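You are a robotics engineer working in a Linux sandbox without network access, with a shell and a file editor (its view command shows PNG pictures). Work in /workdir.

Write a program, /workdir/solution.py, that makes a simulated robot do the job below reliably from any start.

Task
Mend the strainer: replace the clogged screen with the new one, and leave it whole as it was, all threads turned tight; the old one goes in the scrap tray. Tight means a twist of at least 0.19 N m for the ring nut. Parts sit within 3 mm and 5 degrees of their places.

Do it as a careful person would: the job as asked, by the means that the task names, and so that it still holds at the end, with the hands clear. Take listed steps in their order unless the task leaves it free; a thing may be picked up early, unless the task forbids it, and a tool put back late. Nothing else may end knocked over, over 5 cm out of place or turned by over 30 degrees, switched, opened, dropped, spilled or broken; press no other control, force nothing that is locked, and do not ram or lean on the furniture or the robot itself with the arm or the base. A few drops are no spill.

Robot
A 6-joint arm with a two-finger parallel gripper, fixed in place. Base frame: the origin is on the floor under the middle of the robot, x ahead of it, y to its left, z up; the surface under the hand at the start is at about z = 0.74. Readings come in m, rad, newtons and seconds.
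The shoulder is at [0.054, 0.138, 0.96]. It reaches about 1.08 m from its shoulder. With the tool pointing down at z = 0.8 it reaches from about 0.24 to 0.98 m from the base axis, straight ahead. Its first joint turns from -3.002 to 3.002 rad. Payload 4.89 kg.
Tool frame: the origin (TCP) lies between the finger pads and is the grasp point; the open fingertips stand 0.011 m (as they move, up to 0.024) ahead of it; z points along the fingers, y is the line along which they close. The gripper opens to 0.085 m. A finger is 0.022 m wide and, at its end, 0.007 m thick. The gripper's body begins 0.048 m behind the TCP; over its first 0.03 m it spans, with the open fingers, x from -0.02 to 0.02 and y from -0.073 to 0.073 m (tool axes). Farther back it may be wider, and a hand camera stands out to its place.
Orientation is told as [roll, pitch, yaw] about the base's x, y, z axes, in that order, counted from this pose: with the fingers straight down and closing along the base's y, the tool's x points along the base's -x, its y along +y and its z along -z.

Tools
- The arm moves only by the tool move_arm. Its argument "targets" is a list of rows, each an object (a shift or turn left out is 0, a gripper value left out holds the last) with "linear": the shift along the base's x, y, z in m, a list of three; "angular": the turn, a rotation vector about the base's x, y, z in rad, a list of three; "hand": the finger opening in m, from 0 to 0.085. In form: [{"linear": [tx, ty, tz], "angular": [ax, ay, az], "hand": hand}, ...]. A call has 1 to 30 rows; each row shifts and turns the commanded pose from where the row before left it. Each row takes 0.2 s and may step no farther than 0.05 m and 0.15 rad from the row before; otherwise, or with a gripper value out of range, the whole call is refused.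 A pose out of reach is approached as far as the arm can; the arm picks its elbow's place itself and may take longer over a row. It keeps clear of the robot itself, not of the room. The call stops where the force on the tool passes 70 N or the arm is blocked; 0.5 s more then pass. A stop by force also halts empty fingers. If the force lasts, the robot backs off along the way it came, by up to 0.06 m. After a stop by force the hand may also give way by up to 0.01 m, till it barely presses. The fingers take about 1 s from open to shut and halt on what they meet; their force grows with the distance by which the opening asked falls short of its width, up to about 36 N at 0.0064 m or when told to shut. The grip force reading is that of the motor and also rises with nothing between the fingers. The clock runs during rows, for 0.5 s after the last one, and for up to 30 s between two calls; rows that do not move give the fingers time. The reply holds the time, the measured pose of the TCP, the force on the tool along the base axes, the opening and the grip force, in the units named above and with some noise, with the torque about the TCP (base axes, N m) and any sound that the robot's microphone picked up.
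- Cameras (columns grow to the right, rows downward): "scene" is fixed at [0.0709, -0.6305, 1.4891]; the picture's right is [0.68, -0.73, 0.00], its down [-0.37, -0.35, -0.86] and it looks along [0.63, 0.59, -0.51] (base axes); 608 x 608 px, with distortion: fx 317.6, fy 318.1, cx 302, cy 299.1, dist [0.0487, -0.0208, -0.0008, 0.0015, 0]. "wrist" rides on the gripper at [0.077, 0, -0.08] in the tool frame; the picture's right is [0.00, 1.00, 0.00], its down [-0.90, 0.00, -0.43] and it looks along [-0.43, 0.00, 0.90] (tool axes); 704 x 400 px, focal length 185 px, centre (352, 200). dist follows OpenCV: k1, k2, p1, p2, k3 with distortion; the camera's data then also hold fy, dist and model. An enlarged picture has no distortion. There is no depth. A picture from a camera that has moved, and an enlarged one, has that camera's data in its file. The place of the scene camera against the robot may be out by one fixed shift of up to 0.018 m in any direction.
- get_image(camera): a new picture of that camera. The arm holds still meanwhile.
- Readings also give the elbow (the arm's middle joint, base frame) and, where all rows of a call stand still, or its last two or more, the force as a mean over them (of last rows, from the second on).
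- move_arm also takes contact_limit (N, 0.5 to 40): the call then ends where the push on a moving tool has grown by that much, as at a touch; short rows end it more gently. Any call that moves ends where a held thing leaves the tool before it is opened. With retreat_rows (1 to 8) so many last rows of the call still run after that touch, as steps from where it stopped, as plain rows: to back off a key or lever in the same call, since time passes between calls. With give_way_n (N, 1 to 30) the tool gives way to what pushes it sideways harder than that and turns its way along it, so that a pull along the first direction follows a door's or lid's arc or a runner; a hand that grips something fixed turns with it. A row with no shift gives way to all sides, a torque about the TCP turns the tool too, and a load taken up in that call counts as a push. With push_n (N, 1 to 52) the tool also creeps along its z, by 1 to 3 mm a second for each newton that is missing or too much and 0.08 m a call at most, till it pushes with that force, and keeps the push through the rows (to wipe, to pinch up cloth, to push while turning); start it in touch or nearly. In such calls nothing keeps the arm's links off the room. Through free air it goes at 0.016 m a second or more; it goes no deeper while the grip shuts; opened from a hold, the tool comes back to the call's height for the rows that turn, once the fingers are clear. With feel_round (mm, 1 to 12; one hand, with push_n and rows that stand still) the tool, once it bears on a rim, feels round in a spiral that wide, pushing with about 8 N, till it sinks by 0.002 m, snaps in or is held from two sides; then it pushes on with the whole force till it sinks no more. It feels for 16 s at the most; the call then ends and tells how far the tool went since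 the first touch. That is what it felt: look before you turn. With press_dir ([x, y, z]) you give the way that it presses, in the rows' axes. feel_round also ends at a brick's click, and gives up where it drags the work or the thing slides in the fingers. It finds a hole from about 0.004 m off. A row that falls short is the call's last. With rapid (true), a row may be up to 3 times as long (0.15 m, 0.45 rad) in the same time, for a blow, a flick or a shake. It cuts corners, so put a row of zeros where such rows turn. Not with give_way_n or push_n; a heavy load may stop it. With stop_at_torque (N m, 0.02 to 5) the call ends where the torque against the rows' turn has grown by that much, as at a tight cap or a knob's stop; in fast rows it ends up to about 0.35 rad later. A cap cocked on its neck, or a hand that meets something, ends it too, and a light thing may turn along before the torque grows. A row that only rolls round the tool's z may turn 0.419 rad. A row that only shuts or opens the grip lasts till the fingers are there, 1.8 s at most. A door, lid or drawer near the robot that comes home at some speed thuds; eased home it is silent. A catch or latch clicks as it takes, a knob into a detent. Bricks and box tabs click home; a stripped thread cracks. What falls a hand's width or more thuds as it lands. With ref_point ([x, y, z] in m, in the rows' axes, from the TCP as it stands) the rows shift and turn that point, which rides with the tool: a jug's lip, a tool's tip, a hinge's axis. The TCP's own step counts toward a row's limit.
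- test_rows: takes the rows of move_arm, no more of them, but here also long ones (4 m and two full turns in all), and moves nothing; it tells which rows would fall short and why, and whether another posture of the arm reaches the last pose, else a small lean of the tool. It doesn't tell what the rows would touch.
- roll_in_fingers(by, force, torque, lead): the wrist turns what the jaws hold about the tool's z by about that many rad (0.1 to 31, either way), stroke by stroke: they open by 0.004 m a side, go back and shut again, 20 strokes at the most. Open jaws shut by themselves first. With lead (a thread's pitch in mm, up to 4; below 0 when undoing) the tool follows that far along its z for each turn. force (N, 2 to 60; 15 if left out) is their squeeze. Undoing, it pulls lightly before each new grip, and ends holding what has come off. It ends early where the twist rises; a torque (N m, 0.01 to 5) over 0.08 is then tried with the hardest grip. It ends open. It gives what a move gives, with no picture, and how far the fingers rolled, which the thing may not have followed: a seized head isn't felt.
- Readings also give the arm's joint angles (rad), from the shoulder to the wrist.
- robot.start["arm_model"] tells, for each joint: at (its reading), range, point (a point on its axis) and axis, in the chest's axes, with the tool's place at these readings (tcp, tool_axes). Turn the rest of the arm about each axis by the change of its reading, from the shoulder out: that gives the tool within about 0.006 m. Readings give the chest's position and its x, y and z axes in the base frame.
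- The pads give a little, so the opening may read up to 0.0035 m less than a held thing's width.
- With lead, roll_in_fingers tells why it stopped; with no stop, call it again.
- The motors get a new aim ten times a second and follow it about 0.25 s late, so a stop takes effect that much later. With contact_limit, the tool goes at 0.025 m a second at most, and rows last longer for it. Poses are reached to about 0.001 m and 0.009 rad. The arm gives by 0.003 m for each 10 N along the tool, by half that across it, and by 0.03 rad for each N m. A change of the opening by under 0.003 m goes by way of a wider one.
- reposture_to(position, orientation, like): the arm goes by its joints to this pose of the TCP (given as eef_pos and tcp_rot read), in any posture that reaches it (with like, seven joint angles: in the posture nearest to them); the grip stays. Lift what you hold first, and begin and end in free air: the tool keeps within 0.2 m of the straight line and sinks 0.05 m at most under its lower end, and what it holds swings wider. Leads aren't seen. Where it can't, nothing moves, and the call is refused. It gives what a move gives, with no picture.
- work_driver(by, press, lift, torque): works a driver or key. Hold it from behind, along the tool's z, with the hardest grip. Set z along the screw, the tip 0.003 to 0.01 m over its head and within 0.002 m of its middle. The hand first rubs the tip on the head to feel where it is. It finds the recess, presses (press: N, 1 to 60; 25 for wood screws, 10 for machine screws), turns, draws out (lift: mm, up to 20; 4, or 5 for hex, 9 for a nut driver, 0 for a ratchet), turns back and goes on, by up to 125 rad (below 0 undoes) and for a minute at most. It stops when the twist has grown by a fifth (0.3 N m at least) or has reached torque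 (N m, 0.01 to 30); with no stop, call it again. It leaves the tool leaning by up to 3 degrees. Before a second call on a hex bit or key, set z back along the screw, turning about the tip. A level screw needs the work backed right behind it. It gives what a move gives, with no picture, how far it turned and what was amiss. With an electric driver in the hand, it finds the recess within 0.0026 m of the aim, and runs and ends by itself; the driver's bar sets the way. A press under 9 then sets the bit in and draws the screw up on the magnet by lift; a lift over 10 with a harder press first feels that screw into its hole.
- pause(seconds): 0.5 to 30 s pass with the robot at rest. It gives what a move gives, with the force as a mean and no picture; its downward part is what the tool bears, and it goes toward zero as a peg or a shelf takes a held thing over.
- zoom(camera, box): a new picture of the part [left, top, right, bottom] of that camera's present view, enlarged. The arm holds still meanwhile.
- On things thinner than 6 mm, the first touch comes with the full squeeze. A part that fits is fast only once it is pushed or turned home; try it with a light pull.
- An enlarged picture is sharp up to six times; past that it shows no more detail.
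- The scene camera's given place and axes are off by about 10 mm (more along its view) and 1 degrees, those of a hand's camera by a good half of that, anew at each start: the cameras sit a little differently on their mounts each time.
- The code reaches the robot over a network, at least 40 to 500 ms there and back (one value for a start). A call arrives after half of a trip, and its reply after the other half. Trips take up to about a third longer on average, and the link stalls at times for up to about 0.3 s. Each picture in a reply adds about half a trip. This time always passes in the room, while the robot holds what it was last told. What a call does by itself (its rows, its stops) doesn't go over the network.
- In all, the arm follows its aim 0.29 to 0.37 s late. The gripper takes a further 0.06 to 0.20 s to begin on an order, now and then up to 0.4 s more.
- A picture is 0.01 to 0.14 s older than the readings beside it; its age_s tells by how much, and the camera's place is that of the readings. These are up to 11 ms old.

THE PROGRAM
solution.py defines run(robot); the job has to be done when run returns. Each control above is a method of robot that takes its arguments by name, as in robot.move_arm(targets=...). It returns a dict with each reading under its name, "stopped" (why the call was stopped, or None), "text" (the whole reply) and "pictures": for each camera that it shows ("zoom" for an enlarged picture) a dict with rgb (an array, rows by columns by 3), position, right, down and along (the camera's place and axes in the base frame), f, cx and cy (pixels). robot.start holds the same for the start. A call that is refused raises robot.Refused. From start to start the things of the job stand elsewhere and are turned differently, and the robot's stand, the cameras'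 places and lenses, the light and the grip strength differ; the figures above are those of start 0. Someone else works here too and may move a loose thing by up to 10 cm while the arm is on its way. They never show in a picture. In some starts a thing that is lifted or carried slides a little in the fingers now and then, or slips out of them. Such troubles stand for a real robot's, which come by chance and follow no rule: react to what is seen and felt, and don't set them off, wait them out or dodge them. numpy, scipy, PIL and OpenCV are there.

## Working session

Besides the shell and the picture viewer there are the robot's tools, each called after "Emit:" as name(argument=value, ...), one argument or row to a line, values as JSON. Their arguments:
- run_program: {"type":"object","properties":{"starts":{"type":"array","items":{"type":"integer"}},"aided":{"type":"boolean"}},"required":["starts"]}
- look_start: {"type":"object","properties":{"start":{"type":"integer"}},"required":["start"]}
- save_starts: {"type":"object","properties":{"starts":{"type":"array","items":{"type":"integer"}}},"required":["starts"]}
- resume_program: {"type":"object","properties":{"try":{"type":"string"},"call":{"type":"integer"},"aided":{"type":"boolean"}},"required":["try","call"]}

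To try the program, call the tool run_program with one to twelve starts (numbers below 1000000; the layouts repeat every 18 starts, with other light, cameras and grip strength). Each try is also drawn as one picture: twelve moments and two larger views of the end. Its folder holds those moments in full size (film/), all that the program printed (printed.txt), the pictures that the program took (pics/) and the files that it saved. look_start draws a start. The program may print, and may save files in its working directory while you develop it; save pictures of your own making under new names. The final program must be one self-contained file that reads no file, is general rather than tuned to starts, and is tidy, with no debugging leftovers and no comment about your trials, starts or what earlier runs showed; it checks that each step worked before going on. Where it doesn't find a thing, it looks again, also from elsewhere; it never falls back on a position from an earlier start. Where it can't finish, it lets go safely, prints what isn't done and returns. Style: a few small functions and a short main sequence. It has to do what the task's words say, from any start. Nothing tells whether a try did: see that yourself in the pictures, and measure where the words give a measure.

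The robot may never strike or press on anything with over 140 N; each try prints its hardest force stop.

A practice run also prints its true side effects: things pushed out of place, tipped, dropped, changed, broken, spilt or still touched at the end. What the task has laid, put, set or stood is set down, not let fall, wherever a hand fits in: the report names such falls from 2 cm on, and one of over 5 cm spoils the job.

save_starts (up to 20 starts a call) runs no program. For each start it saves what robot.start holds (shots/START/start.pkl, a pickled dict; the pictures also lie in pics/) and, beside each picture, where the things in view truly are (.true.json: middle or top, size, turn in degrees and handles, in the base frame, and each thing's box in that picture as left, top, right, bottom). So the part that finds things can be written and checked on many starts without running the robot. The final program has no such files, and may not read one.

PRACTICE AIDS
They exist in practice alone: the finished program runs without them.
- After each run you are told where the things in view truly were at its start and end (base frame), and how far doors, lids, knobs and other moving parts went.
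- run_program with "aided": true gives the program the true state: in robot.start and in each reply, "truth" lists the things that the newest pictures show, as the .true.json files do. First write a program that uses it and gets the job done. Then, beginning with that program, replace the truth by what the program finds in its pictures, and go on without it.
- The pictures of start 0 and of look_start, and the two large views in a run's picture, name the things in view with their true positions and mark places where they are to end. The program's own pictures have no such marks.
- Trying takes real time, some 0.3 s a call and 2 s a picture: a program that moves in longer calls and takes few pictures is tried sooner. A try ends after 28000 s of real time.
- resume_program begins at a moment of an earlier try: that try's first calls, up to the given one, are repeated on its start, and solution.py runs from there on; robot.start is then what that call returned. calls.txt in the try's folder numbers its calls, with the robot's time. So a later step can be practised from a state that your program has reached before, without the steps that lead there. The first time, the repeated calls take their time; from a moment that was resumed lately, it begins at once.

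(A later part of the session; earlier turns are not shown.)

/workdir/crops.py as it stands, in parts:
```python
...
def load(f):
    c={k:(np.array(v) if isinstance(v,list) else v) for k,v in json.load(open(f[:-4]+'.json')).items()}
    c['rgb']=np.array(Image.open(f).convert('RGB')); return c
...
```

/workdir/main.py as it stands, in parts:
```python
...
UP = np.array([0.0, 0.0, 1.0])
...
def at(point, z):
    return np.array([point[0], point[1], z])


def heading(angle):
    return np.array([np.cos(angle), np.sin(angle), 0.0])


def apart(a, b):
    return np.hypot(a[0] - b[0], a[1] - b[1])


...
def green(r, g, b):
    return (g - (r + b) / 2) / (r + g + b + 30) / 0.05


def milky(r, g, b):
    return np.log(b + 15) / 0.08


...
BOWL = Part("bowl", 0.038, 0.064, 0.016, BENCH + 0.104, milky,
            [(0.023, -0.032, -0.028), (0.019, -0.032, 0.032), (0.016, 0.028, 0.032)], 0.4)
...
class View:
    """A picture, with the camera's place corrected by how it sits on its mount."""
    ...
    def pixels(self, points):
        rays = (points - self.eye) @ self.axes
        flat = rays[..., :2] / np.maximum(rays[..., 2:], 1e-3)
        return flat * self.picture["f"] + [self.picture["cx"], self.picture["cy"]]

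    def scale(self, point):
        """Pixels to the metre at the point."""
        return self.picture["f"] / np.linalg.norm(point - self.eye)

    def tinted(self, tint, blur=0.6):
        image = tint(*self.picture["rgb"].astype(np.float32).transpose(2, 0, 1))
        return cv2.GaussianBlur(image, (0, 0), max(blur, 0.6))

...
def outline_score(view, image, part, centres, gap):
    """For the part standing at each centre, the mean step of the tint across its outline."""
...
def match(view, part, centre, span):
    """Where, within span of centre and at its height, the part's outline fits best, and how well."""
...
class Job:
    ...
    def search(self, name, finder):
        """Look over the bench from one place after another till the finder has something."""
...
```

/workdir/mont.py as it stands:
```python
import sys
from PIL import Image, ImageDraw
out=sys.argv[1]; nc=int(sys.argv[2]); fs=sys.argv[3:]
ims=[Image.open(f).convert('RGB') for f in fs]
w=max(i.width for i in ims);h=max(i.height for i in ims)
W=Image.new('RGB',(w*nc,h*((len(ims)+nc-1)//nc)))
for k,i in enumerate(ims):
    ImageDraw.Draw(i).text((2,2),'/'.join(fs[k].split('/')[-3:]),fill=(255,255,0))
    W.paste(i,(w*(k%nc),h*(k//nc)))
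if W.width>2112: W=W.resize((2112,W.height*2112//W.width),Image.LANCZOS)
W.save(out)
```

```bash
cd /workdir && cat > ana.py <<'E'
import sys,glob,re,numpy as np
for d in sorted(glob.glob(f'runs/{sys.argv[1]}_*')):
    L=open(d+'/log.txt').read().split('\n'); o=[]
    for l in L:
        m=re.match(r'   inhand (.*) \[(.*)\] (\d+)',l)
        if m:
            v=np.array(m[2].split(),float)
            if np.abs(v).max()>1.8 or int(m[3])>2: o.append(f'slide {m[1]} {v} {m[3]}')
        if l.startswith('!!'): o.append(l[:90])
        if l.startswith('>') and 'seek' in l and int(l.split()[1])>60: o.append(l)
    r=[re.search(r'rolled: (\S+?)\'',l)[1] for l in L if 'roll_in' in l]
    b=[l.split()[4] for l in L if re.match(r'   match \d+ bowl',l)]
    print(d[9:],'rolls',*r,'| bowl',*b,'|',o[:8])
E
python ana.py 015; sed -n '/insert new screen/,/confirm/p' runs/015_start32/log.txt | cut -c1-200; python mont.py m1.png 3 $(ls runs/015_start27/pics/*wrist.png | sed -n 2,7p)
```

```text
start2 rolls -15.027 -6.283 18.5 0.157 | bowl 0.65 0.62 0.66 | ['slide new screen [2.1 1.5 0.2] 1', 'slide bowl [ 2.2  2.5 -0.7] 0']
start21 rolls -15.202 -6.283 18.326 1.082 | bowl 0.67 -0.02 0.60 0.26 0.60 0.35 0.55 0.36 0.59 0.61 0.68 0.64 0.68 | ['> 185 seek bowl']
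start22 rolls -12.06 -9.425 18.326 1.484 | bowl 0.59 0.57 0.60 | ['slide ring nut [-0.5 -0.2 -3.1] 1']
start23 rolls -15.027 -6.283 18.5 0.314 | bowl 0.73 0.71 0.71 | []
start24 rolls -15.202 -6.283 18.326 0.332 | bowl 0.48 0.50 0.54 | ['slide ring nut [ 0.4  0.3 -3.6] 1']
start25 rolls -15.027 -6.458 18.5 1.082 | bowl 0.73 0.75 0.73 | ['slide bowl [-0.2  0.3 -5.3] 1']
start26 rolls -11.886 -9.425 18.5 0.122 | bowl 0.54 0.58 0.65 | ['slide ring nut [-0.5  0.2 -2.3] 2']
start27 rolls | bowl | ['!! 38 survey found no strainer', '!! 77 survey found no strainer', '!! 116 survey found no strainer', '!! 155 survey found no strainer', '!! 194 survey found no strainer', '!! 233 survey found no strainer']
start28 rolls -15.027 -6.283 18.5 0.14 | bowl 0.56 0.57 0.57 | ['slide ring nut [ 0.5  0.1 -2.7] 1']
start31 rolls -15.027 -6.283 18.5 0.332 | bowl 0.48 0.51 0.58 | []
start32 rolls -15.027 -6.283 18.5 1.169 | bowl 0.73 0.71 0.71 | ['slide ring nut [ 0.3  0.3 -3.8] 2', '!! 168 touch_down the new screen did not come to rest where it should', '!! 168 insert the new screen did not come to rest where it should']
start33 rolls -11.886 -9.425 18.5 0.122 | bowl 0.62 0.60 0.63 | ['slide ring nut [ 0.6  0.5 -2.4] 0']
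> 136 insert new screen 0.832
> 136 pick_up new screen
137 move_arm 322.4 [0.4326, 0.3575, 1.0597] [0.003, -0.152, 0.803] [-0.9, -0.7, 0.0] 0.0592  []
   match 141 new screen 0.03 0.90 (array([ 1.6, -0. , -0. ]), 0)
   match 145 new screen 0.006 0.89 (array([ 1.1,  0.3, -0. ]), 0)
   match 153 new screen 0.004 0.86 (array([ 0.9,  0.4, -0. ]), 0)
155 move_arm 344.9 [0.3688, 0.4469, 0.8047] [0.002, 0.005, 0.799] [0.4, -0.5, -0.7] 0.0239  []
> 158 touch_down new screen [0.6 0.5 0.8]
   inhand new screen [-0.2  0.2  0.2] 0
168 move_arm 370.8 [0.5584, 0.4866, 0.8725] [0.005, 0.002, 0.8] [-1.1, 0.6, 0.4] 0.0239 stopped in row 5: the force on the tool changed by as much as was aske []
!! 168 touch_down the new screen did not come to rest where it should
!! 168 insert the new screen did not come to rest where it should
> 168 let_go
> 168 set_down new screen [0.4 0.4 0.7]
> 172 touch_down new screen [0.4 0.4 0.8] 0.012
   inhand new screen [ 0.  -0.6  0.7] 0
178 move_arm 389.3 [0.3691, 0.4472, 0.8045] [0.002, 0.002, 0.8] [-0.5, -0.7, 0.1] 0.0239 stopped in row 5: the force on the tool changed by as much as was aske []
179 move_arm 391.1 [0.3691, 0.4472, 0.8045] [0.002, 0.002, 0.8] [0.5, 0.1, -0.1] 0.0494  []
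181 move_arm 395.1 [0.3691, 0.4471, 0.9419] [0.002, 0.002, 0.8] [-0.5, 0.0, -0.3] 0.0744  []
> 182 insert new screen 0.832
> 182 pick_up new screen
183 move_arm 397.9 [0.3691, 0.4471, 0.9419] [0.002, 0.002, 0.8] [-0.6, -0.2, -0.3] 0.0597  []
   match 187 new screen 0.03 0.90 (array([ 0.9,  0.2, -0. ]), 0)
   match 191 new screen 0.006 0.89 (array([ 0.7,  0.1, -0. ]), 0)
   match 198 new screen 0.004 0.86 (array([ 0.5,  0.2, -0. ]), 0)
200 move_arm 419.0 [0.3699, 0.4473, 0.8048] [-0.007, -0.007, 0.799] [-1.0, -0.1, -0.2] 0.0239  []
> 203 touch_down new screen [0.6 0.5 0.8]
   inhand new screen [-1.4 -0.7  0.1] 1
215 move_arm 447.4 [0.5578, 0.4867, 0.8609] [0.0, 0.002, 0.799] [-0.3, -0.4, -0.1] 0.0239 stopped in row 3: the force on the tool changed by as much as was aske []
216 move_arm 449.2 [0.5578, 0.4867, 0.8609] [0.0, 0.002, 0.799] [-0.6, 0.8, -0.2] 0.0482  []
> 217 confirm new screen
```

View /workdir/m1.png

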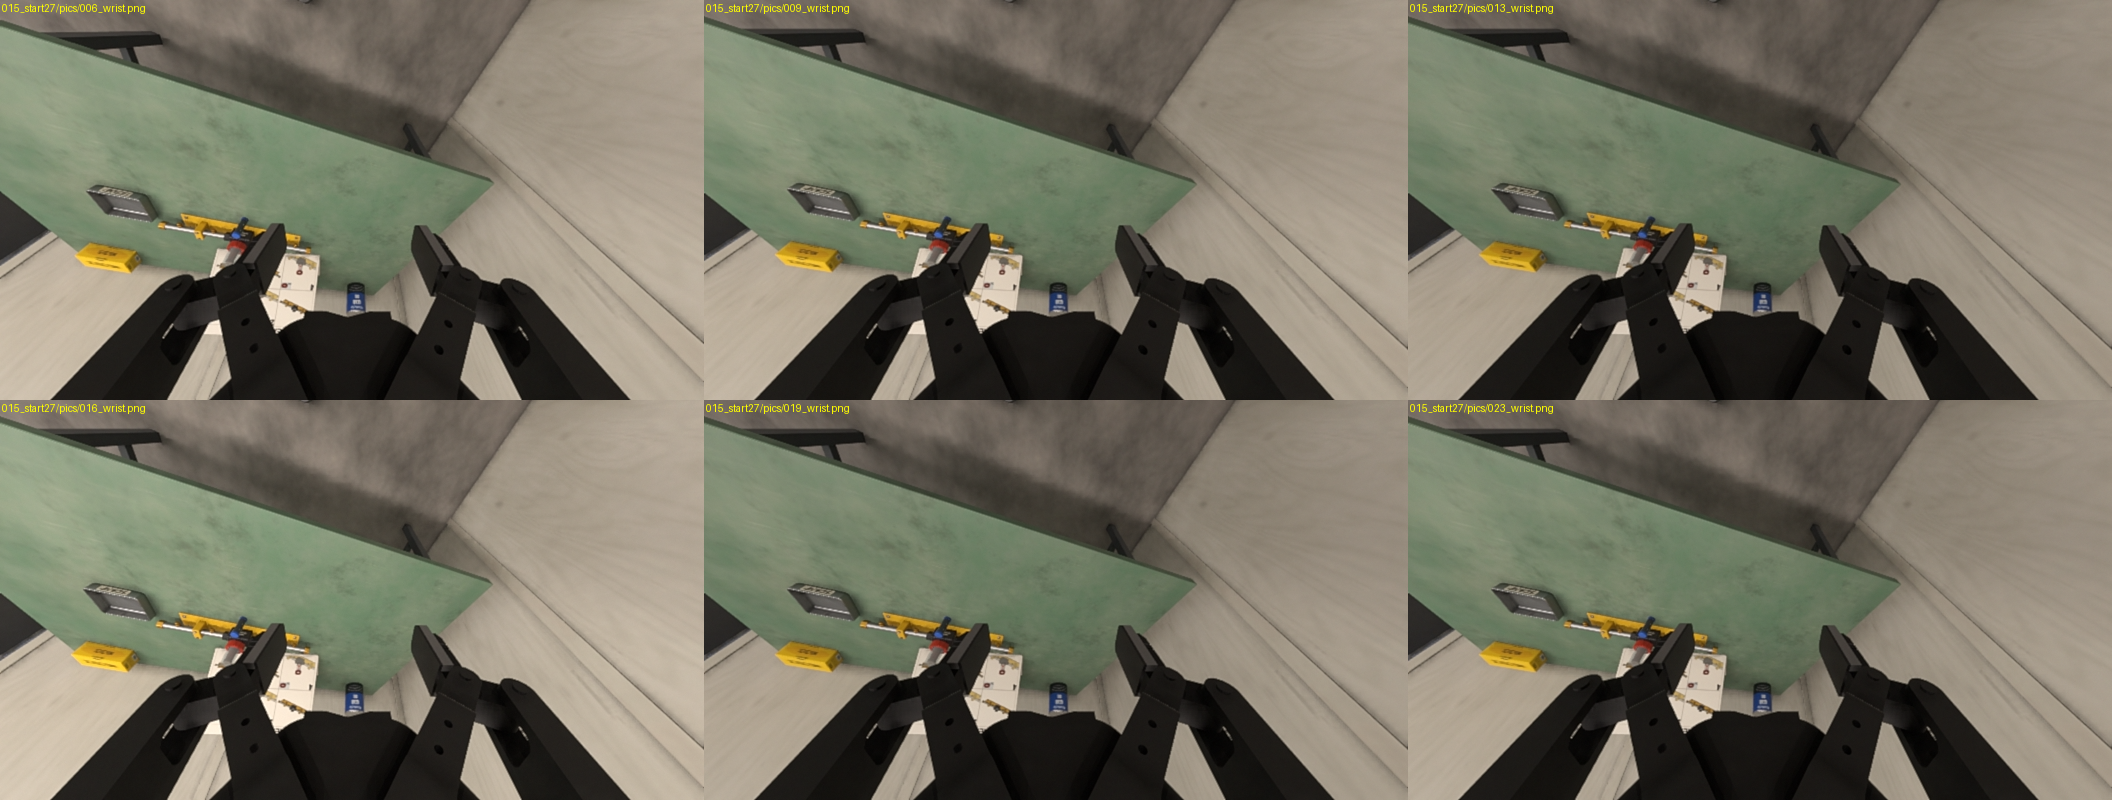

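```bash
cd /workdir && head -16 runs/015_start27/calls.txt; head -12 runs/015_start27/log.txt | cut -c1-200; python -c "
import pickle
M,V=pickle.load(open('runs/015_start27/matches.pkl','rb'))
for v in V[:14]: print(v['n'],v['tcp'])
d=pickle.load(open('shots/9/start.pkl','rb')); print(d['eef_pos'],d['joint angles'],d['arm_model'])
"; cat runs/015_start27/pics/000_wrist.json runs/015_start27/pics/000_scene.json | tr -d ' \n'
```

```text
1 1.4 s move_arm
2 3.0 s move_arm
3 6.0 s move_arm
4 7.0 s move_arm
5 7.2 s get_image
6 8.4 s move_arm
7 9.4 s move_arm
8 9.6 s get_image
9 10.8 s move_arm
10 11.9 s move_arm
11 12.1 s get_image
12 13.2 s move_arm
13 14.3 s move_arm
14 14.5 s get_image
15 15.6 s move_arm
16 16.7 s move_arm
> 0 survey
1 move_arm 1.4 [-0.0045, 0.4691, 1.046] [0.0, 0.0, 0.0] [-0.4, 0.3, -1.0] 0.0852  []
!! 38 survey found no strainer
> 38 let_go
39 move_arm 35.2 [-0.0037, 0.4696, 1.1002] [0.0, -0.307, 1.096] [0.4, -0.1, -0.5] 0.0852  []
> 40 survey
41 move_arm 37.9 [-0.0037, 0.4696, 1.1002] [0.0, -0.307, 1.096] [-1.1, 0.9, 0.1] 0.0852  []
!! 77 survey found no strainer
> 77 let_go
78 move_arm 68.3 [-0.0037, 0.4696, 1.1002] [0.0, -0.307, 1.096] [0.1, -0.6, -0.9] 0.0852  []
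> 79 survey
80 move_arm 70.9 [-0.0037, 0.4696, 1.1002] [0.0, -0.307, 1.096] [0.4, -0.7, -0.1] 0.0852  []
5 [-0.0037  0.4697  1.1002]
8 [-0.0037  0.4696  1.1002]
11 [-0.0037  0.4696  1.1002]
14 [-0.0037  0.4696  1.1002]
17 [-0.0037  0.4696  1.1002]
20 [-0.0037  0.4696  1.1002]
23 [-0.0037  0.4696  1.1002]
26 [-0.0037  0.4696  1.1002]
29 [-0.0037  0.4696  1.1002]
32 [-0.0037  0.4696  1.1002]
35 [-0.0037  0.4696  1.1002]
38 [-0.0037  0.4696  1.1002]
44 [-0.0037  0.4696  1.1002]
47 [-0.0037  0.4696  1.1002]
[0.5162, 0.2181, 1.0167] [0.178, 0.038, 0.0, 1.859, 1.899, 1.571, 0.178] {'at': [0.17802, 0.03892, 0.0, 1.85912, 1.89805, 1.5708, 0.17802], 'range': [[-2.96706, 2.96706], [-1.65806, 1.95477], [0.0, 0.0], [0.03491, 2.86234], [-1.15192, 4.76475], [-2.96706, 2.96706], [-3.05433, 3.05433]], 'point': [[0.06, 0.0, 0.0], [0.0356, 0.1358, 0.0], [0.0356, 0.1358, 0.0], [0.075, 0.0098, 0.4247], [0.4404, 0.0756, 0.2987], [0.4179, 0.2006, 0.2987], [0.5163, 0.2183, 0.1987]], 'axis': [[0.0, 0.0, 1.0], [-0.1771, 0.9842, 0.0], [0.0, 0.0, 0.0], [-0.1771, 0.9842, 0.0], [0.1771, -0.9842, 0.0], [-0.9842, -0.1771, -0.0001], [0.0, 0.0001, -1.0]], 'slides': [False, False, False, False, False, False, False], 'tcp': [0.5163, 0.2183, 0.0567], 'tool_axes': [[-1.0, 0.0, 0.0], [0.0, 1.0, 0.0001], [0.0, 0.0001, -1.0]]}
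{"position":[-0.082,0.469,1.1265],"right":[0.0004,1.0,0.0006],"down":[0.903,-0.0006,0.4296],"along":[0.4296,0.0003,-0.903],"f":184.6,"cx":352.0,"cy":200.0,"age_s":0.021}{"position":[0.0568,-0.4678,1.342],"right":[0.9783,-0.2072,0.0],"down":[-0.025,-0.1181,-0.9927],"along":[0.2056,0.9712,-0.1207],"f":256.1,"cx":302.0,"cy":299.1,"fy":256.5,"dist":[0.0487,-0.0208,-0.0008,0.0015,0],"model":"radial","age_s":0.031}
```

View /workdir/runs/015_start27/film.png

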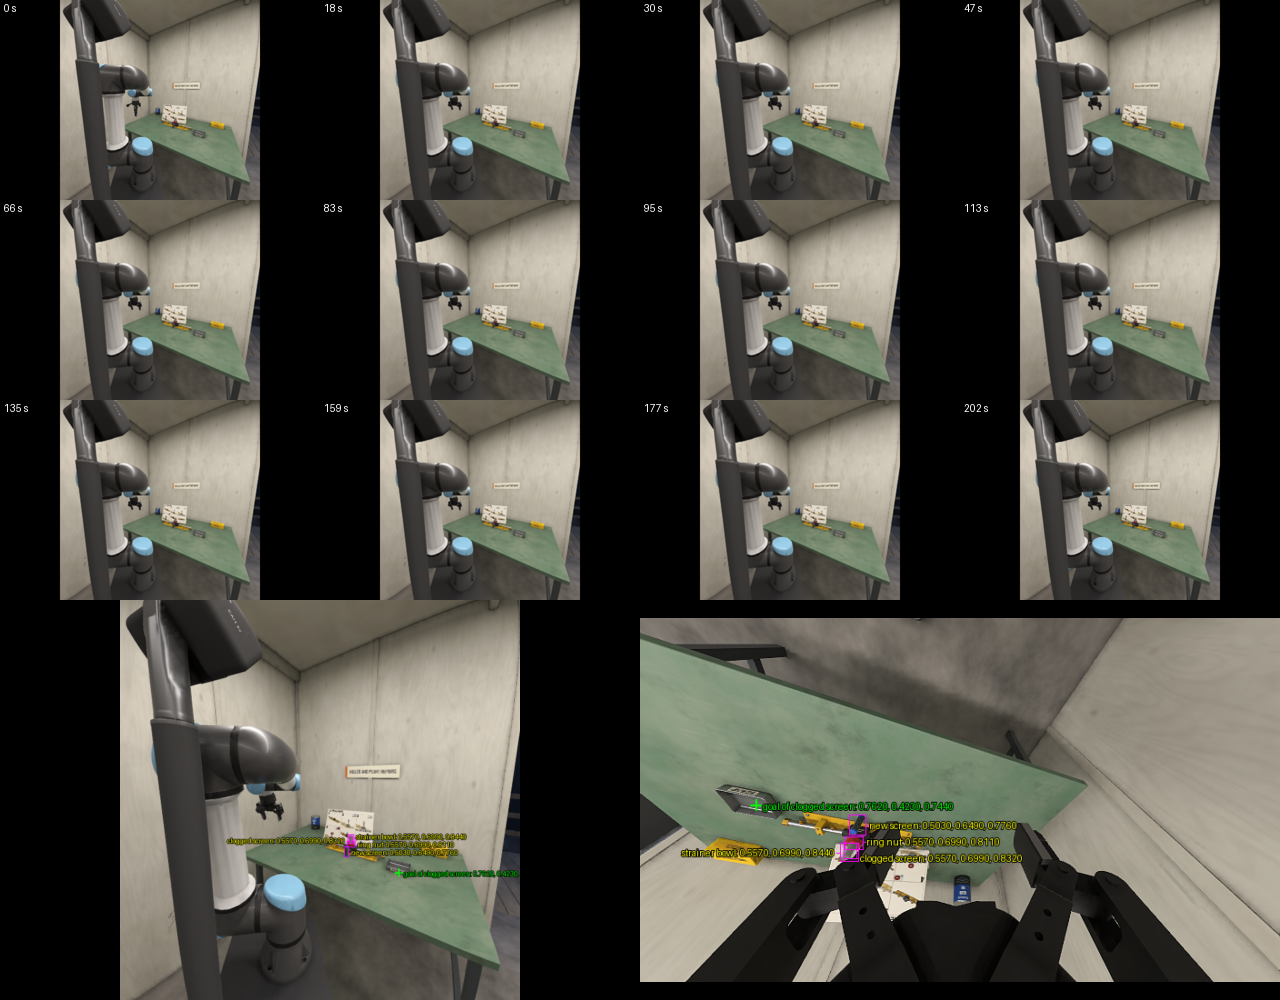

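```bash
cd /workdir && cat > solution.py <<'E'
import numpy as np
def run(robot):
    print(robot.start['text'])
    for row in (dict(linear=[0.03,0,0]),dict(linear=[0,0,-0.03]),dict(linear=[0,-0.03,0]),dict(angular=[0,0,-0.1])):
        print(row, robot.test_rows(targets=[row])['text'][:400])
        r=robot.move_arm(targets=[row]); print(r['eef_pos'],r['tcp_rot'],r['stopped'],r['text'].split('chest axes')[-1].split('\n')[1:],list(r)[11:])
E
python - <<'E'
import pickle,glob,numpy as np,os
for s in sorted(map(int,os.listdir('shots'))):
    d=pickle.load(open(f'shots/{s}/start.pkl','rb')); p=d['eef_pos']
    print(s,'r %.2f az %.0f z %.2f'%(np.hypot(p[0],p[1]),np.degrees(np.arctan2(p[1],p[0])),p[2]),d['pictures']['scene']['position'].round(2),end=' | ')
E
grep -h -m1 "^1 move_arm" runs/01[45]*/log.txt | cut -c1-50
```

```text
0 r 0.56 az 16 z 1.11 [ 0.07 -0.63  1.49] | 1 r 0.56 az 9 z 1.05 [ 0.07 -0.48  1.33] | 2 r 0.56 az 3 z 1.07 [ 0.07 -0.47  1.34] | 3 r 0.63 az 39 z 1.07 [ 0.23 -0.62  1.34] | 4 r 0.61 az 45 z 1.11 [ 0.06 -0.47  1.34] | 5 r 0.45 az 32 z 1.03 [ 0.06 -0.62  1.34] | 6 r 0.52 az 58 z 1.02 [0.06 0.64 1.32] | 7 r 0.62 az 59 z 1.11 [ 0.24 -0.47  1.35] | 8 r 0.47 az 58 z 1.05 [ 0.06 -0.62  1.5 ] | 9 r 0.56 az 23 z 1.02 [ 0.05 -0.62  1.32] | 10 r 0.47 az 56 z 1.06 [ 0.22 -0.47  1.33] | 11 r 0.62 az 36 z 1.07 [ 0.07 -0.47  1.34] | 12 r 0.55 az -9 z 1.05 [0.07 0.49 1.33] | 13 r 0.49 az 34 z 1.12 [ 0.06 -0.63  1.49] | 14 r 0.54 az 73 z 1.10 [ 0.23 -0.62  1.33] | 15 r 0.50 az 64 z 1.03 [ 0.07 -0.63  1.49] | 16 r 0.58 az 25 z 1.10 [ 0.23 -0.62  1.34] | 17 r 0.57 az 43 z 1.03 [ 0.07 -0.48  1.33] | 18 r 0.48 az 59 z 1.03 [ 0.07 -0.62  1.34] | 19 r 0.61 az 25 z 1.09 [ 0.06 -0.62  1.5 ] | 20 r 0.54 az 3 z 1.12 [ 0.07 -0.63  1.49] | 30 r 0.55 az -1 z 1.09 [0.25 0.48 1.5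 ] | 36 r 0.56 az 0 z 1.11 [ 0.06 -0.63  1.33] | 48 r 0.54 az 27 z 1.03 [0.42 0.63 1.48] | 1 move_arm 1.5 [0.5382, 0.1553, 1.1114] [0.0, 0.0,
1 move_arm 1.3 [0.4993, 0.3603, 1.0672] [0.0, 0.0,
1 move_arm 1.3 [0.5408, -0.0839, 1.0488] [0.0, 0.0
1 move_arm 1.4 [0.4181, 0.3931, 1.0312] [0.0, 0.0,
1 move_arm 1.5 [0.5594, 0.0334, 1.0652] [0.0, 0.0,
1 move_arm 1.3 [0.1455, 0.5322, 1.1091] [0.0, 0.0,
1 move_arm 1.4 [0.4109, 0.3232, 1.1061] [0.0, 0.0,
1 move_arm 1.3 [0.1168, 0.4274, 1.0791] [0.0, 0.0,
1 move_arm 1.3 [0.5602, 0.008, 1.0615] [0.0, 0.0, 
1 move_arm 1.3 [0.2945, 0.4627, 1.0709] [0.0, 0.0,
1 move_arm 1.6 [0.4366, -0.0245, 1.0266] [-0.002, 
1 move_arm 1.4 [-0.0045, 0.4691, 1.046] [0.0, 0.0,
1 move_arm 1.4 [0.5934, -0.0324, 1.0917] [0.0, 0.0
1 move_arm 1.4 [0.4899, 0.2511, 1.0945] [0.0, -0.0
1 move_arm 1.3 [0.2187, 0.4555, 1.0385] [0.0, 0.0,
1 move_arm 1.4 [0.2886, 0.3873, 1.0962] [0.0, 0.0,
```

Emit:
resume_program(
  try="runs/015_start27",
  call=3,
)

```text
start 27: the program ran to its end; ended at 11 s after 8 calls; force stops 0; side effects: none; picture: runs/016_start27/film.png
truly, at the start (base frame, m): new screen middle [0.503, 0.649, 0.776], turned -26.0 degrees; strainer bowl middle [0.557, 0.699, 0.844], turned -45.0 degrees; ring nut middle [0.557, 0.699, 0.811], turned -45.0 degrees; clogged screen middle [0.557, 0.699, 0.832], turned -45.0 degrees; scrap tray top [0.762, 0.423, 0.744], turned -45.0 degrees
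truly, at the end (base frame, m): new screen middle [0.503, 0.649, 0.776], turned -26.0 degrees; strainer bowl middle [0.557, 0.699, 0.844], turned -45.0 degrees; ring nut middle [0.557, 0.699, 0.811], turned -45.0 degrees; clogged screen middle [0.557, 0.699, 0.832], turned -45.0 degrees; scrap tray top [0.762, 0.423, 0.744], turned -45.0 degrees
time_s: 6.0
eef_pos: [-0.0039, 0.4696, 1.1002]
tcp_rot: [0.0, -0.307, 1.088]
contact_force: [-0.2, 1.1, 0.2]
moment: [0.0, 0.03, -0.03]
gripper_width: 0.0852
gripper_force: 0.1
joint angles: [1.48, -0.206, 0.0, 1.963, 2.044, 1.688, 0.375]
elbow: [0.0455, -0.0868, 1.3756]
out of reach, approached as far as the arm can: row 11 (row 11: the arm would meet the robot's body; short by 0.0 m and 0.07 rad)
joints allow a turn about the tool's z of: [2.618, -3.316]
chest position: [-0.0001, -0.0, 0.96]
chest axes: [[1.0, 0.0, 0.0], [0.0, 1.0, 0.0], [0.0, 0.0, 1.0]]
{'linear': [0.03, 0, 0]} every row is in reach
[0.0254, 0.4703, 1.1001] [0.002, -0.307, 1.088] None [] ["joints allow a turn about the tool's z of", 'chest position', 'chest axes', 'pictures']
{'linear': [0, 0, -0.03]} every row is in reach
[0.0269, 0.4709, 1.0701] [0.0, -0.307, 1.088] None [] ["joints allow a turn about the tool's z of", 'chest position', 'chest axes', 'pictures']
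{'linear': [0, -0.03, 0]} would fall short: row 1 (row 1: the arm would meet the robot's body; short by 0.019 m and 0.0 rad; another posture of the arm reaches the last pose)
[0.0272, 0.4598, 1.0701] [0.0, -0.307, 1.088] None [] ['out of reach, approached as far as the arm can', "joints allow a turn about the tool's z of", 'chest position', 'chest axes', 'pictures']
{'angular': [0, 0, -0.1]} every row is in reach
[0.0267, 0.4594, 1.0702] [0.002, -0.307, 0.988] None [] ["joints allow a turn about the tool's z of", 'chest position', 'chest axes', 'pictures']
```

```bash
cd /workdir && cat > data.py <<'E'
import pickle,glob,numpy as np
from crops import load
from main import View
def views(pat):
    for d in sorted(glob.glob(pat)):
        try: M,V=pickle.load(open(d+'/matches.pkl','rb'))
        except Exception: continue
        fs=[f for f in sorted(glob.glob(d+'/pics/*.png'),key=lambda f:int(f.split('/')[-1].split('_')[0])) if not f.split('/')[-1].startswith('000')]
        if len(fs)!=len(V): print('mismatch',d,len(fs),len(V)); continue
        for f,v in zip(fs,V):
            v['file']=f; yield v
def view(v): return View(load(v['file']),v['mount'])
E
cat > t6.py <<'E'
from main import *
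from data import *
import sys
np.set_printoptions(precision=2,suppress=True,linewidth=200)
V=list(views('runs/015_*'))
def B(v): return np.array(v['truth']['strainer bowl']['centre'])
pos=[v for v in V if v['name']=='zoom' and 'strainer bowl' in v['truth'] and B(v)[2]<0.78 and apart(B(v),v['tcp'])<0.01]
wide=[v for v in V if v['name']=='get_image' and 'strainer bowl' in v['now'] and B(v)[2]<0.78 and v['tcp'][2]>1.04][::2]
neg=[v for v in V if v['name']=='zoom' and '21' in v['file'][:18] and v['tcp'][2]>1.04 and B(v)[2]<0.78]
print(len(pos),len(wide),len(neg))
T={'milky':milky,'ungreen':lambda r,g,b:-green(r,g,b)*2.5,'both':lambda r,g,b:milky(r,g,b)*0.5-green(r,g,b)*2.5,'bg':lambda r,g,b:(np.log(b+15)-np.log(g+15))/0.05,
 'b2':lambda r,g,b:(np.log(b+15)-0.7*np.log(g+15))/0.04}
D={'3':BOWL.drums,'2':BOWL.drums[:2]}
for tn,t in T.items():
  for dn,dr in D.items():
    P=BOWL._replace(tint=t,drums=dr)
    r=[match(view(v),P,B(v)+[0.002,0,0],0.01) for v in pos]
    e=np.array([(c-B(v))[:2]*1000 for (c,s),v in zip(r,pos)]); s=np.array([s for c,s in r])
    w=[match(view(v),P,at(v['axis'],0.772),0.5) for v in wide] if dn=='3' else []
    print(tn,dn,'score min %.2f mean %.2f'%(s.min(),s.mean()),'err',e.mean(0),e.std(0),'max %.1f'%np.abs(e).max(),'wide',sum(apart(c,B(v))<0.008 for (c,s),v in zip(w,wide)),flush=True)
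E
time python t6.py
```

```text
34 21 4
milky 3 score min 0.48 mean 0.63 err [-0.71 -0.22] [0.91 0.71] max 3.1 wide 9
milky 2 score min 0.40 mean 0.58 err [-1.1  -0.56] [0.99 0.72] max 3.4 wide 0
ungreen 3 score min 0.39 mean 0.46 err [-0.02  0.42] [0.72 0.55] max 1.6 wide 12
ungreen 2 score min 0.40 mean 0.47 err [-0.68 -0.23] [0.81 0.72] max 2.8 wide 0
both 3 score min 0.54 mean 0.63 err [-0.54 -0.09] [0.83 0.64] max 2.1 wide 19
both 2 score min 0.49 mean 0.62 err [-1.   -0.48] [0.85 0.63] max 2.3 wide 0
Still running in the background as job /tmp/bash_jobs.1000/337032399446 (pid 2865).
```

```bash
cat /tmp/bash_jobs.1000/337032399446/stdout | tail -4; cat /tmp/bash_jobs.1000/337032399446/stderr; cd /workdir; cat > t7.py <<'E'
from main import *
from data import *
V=list(views('runs/015_*'))
def B(v): return np.array(v['truth']['strainer bowl']['centre'])
pos=[v for v in V if v['name']=='zoom' and 'strainer bowl' in v['truth'] and B(v)[2]<0.78 and apart(B(v),v['tcp'])<0.01]
P=BOWL._replace(tint=lambda r,g,b:milky(r,g,b)*0.5-green(r,g,b)*2.5)
out=[]
for v in [pos[i] for i in (0,2,12,14)]:
    w=view(v); c,s=match(w,P,B(v),0.01)
    im=w.tinted(P.tint); im=cv2.cvtColor(cv2.normalize(np.clip(im,*np.percentile(im[100:300,250:450],[1,99])),None,0,255,cv2.NORM_MINMAX).astype(np.uint8),cv2.COLOR_GRAY2BGR)
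    for R,lo,hi in P.drums:
        for h in(lo,hi):
            for a in np.linspace(0,6.28,30):
                x,y=w.pixels(c+R*heading(a)+h*UP); im[int(y+.5),int(x+.5)]=(0,0,255)
    out.append(cv2.resize(im[60:360,232:472],None,fx=2,fy=2,interpolation=cv2.INTER_NEAREST))
cv2.imwrite('m1.png',np.hstack(out))
E
python t7.py
```

```text
bg 3 score min 0.42 mean 0.56 err [-0.05  0.38] [0.73 0.56] max 1.7 wide 19
bg 2 score min 0.41 mean 0.58 err [-0.79 -0.33] [0.96 0.77] max 2.7 wide 0
b2 3 score min 0.52 mean 0.67 err [-0.61 -0.15] [0.89 0.7 ] max 2.1 wide 19
b2 2 score min 0.48 mean 0.67 err [-0.96 -0.45] [0.89 0.65] max 2.3 wide 0

real	14m12.397s
user	11m57.805s
sys	2m9.820s
```

View /workdir/m1.png

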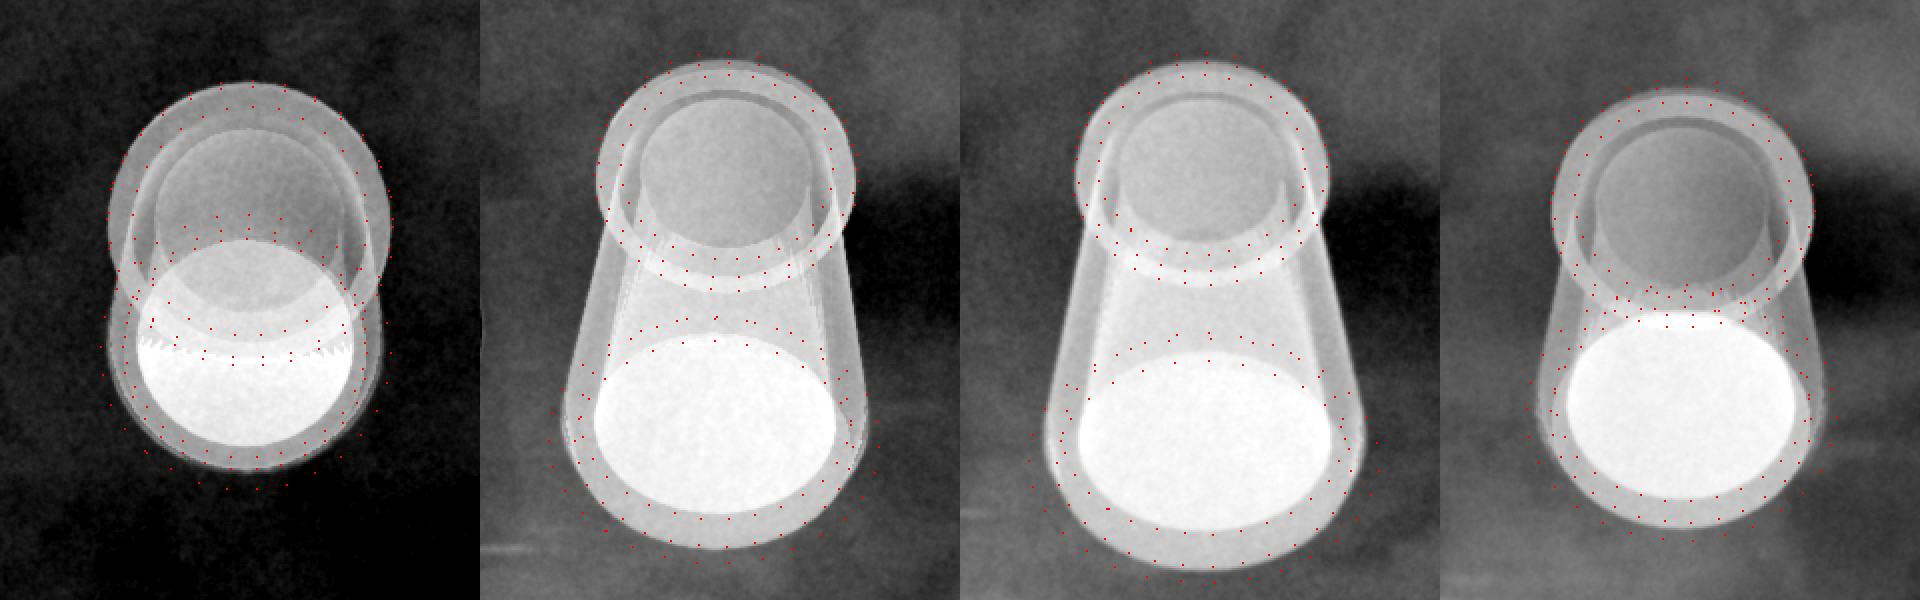

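```bash
cd /workdir; cat > t8.py <<'E'
from main import *
from data import *
from scipy.optimize import minimize
np.set_printoptions(precision=2,suppress=True,linewidth=200)
V=list(views('runs/015_*'))
def fitmodel(name,part,mk,x0,sel):
    def B(v): return np.array(v['truth'][name]['centre'])
    pos=[v for v in V if v['name']=='zoom' and name in v['truth'] and sel(B(v)) and apart(B(v),v['tcp'])<0.01]
    W=[view(v) for v in pos]; C=[B(v) for v in pos]
    I=[w.tinted(part.tint,0.0003*w.scale(c)) for w,c in zip(W,C)]
    x=np.array(x0,float)
    for it in range(4):
        P=part._replace(drums=mk(x/1000))
        r=[match(w,P,c,0.003) for w,c in zip(W,C)]; C=[c for c,s in r]; s=np.array([s for c,s in r]); e=np.array([(c-B(v))[:2]*1000 for c,v in zip(C,pos)])
        print(x,'min %.2f mean %.2f'%(s.min(),s.mean()),e.mean(0),e.std(0),np.abs(e).max().round(1),flush=True)
        f=lambda x:-np.mean([outline_score(w,i,part._replace(drums=mk(x/1000)),c[None],0.0006)[0] for w,i,c in zip(W,I,C)])
        for k in range(len(x)):
            ds=np.arange(-2,2.1,0.25); x[k]+=ds[np.argmin([f(x+d*np.eye(len(x))[k]) for d in ds])]
P=BOWL._replace(tint=lambda r,g,b:(np.log(b+15)-0.75*np.log(g+15))/0.04)
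fitmodel('strainer bowl',P,lambda x:[(x[0],-0.032,-0.029),(x[1],-0.029,x[2]),(x[3],x[4],x[4])],[23,18.5,28,15,29],lambda c:c[2]<0.78)
E
python t8.py
```

```text
[23.  18.5 28.  15.  29. ] min 0.60 mean 0.73 [0.03 0.48] [0.79 0.66] 1.8
[23.   18.75 28.25 14.5  27.5 ] min 0.62 mean 0.77 [0.17 0.61] [0.79 0.63] 1.8
[23.   18.75 28.25 14.5  27.25] min 0.62 mean 0.77 [0.22 0.66] [0.79 0.63] 1.8
[23.   18.75 28.25 14.5  27.25] min 0.62 mean 0.77 [0.22 0.66] [0.79 0.63] 1.8
```

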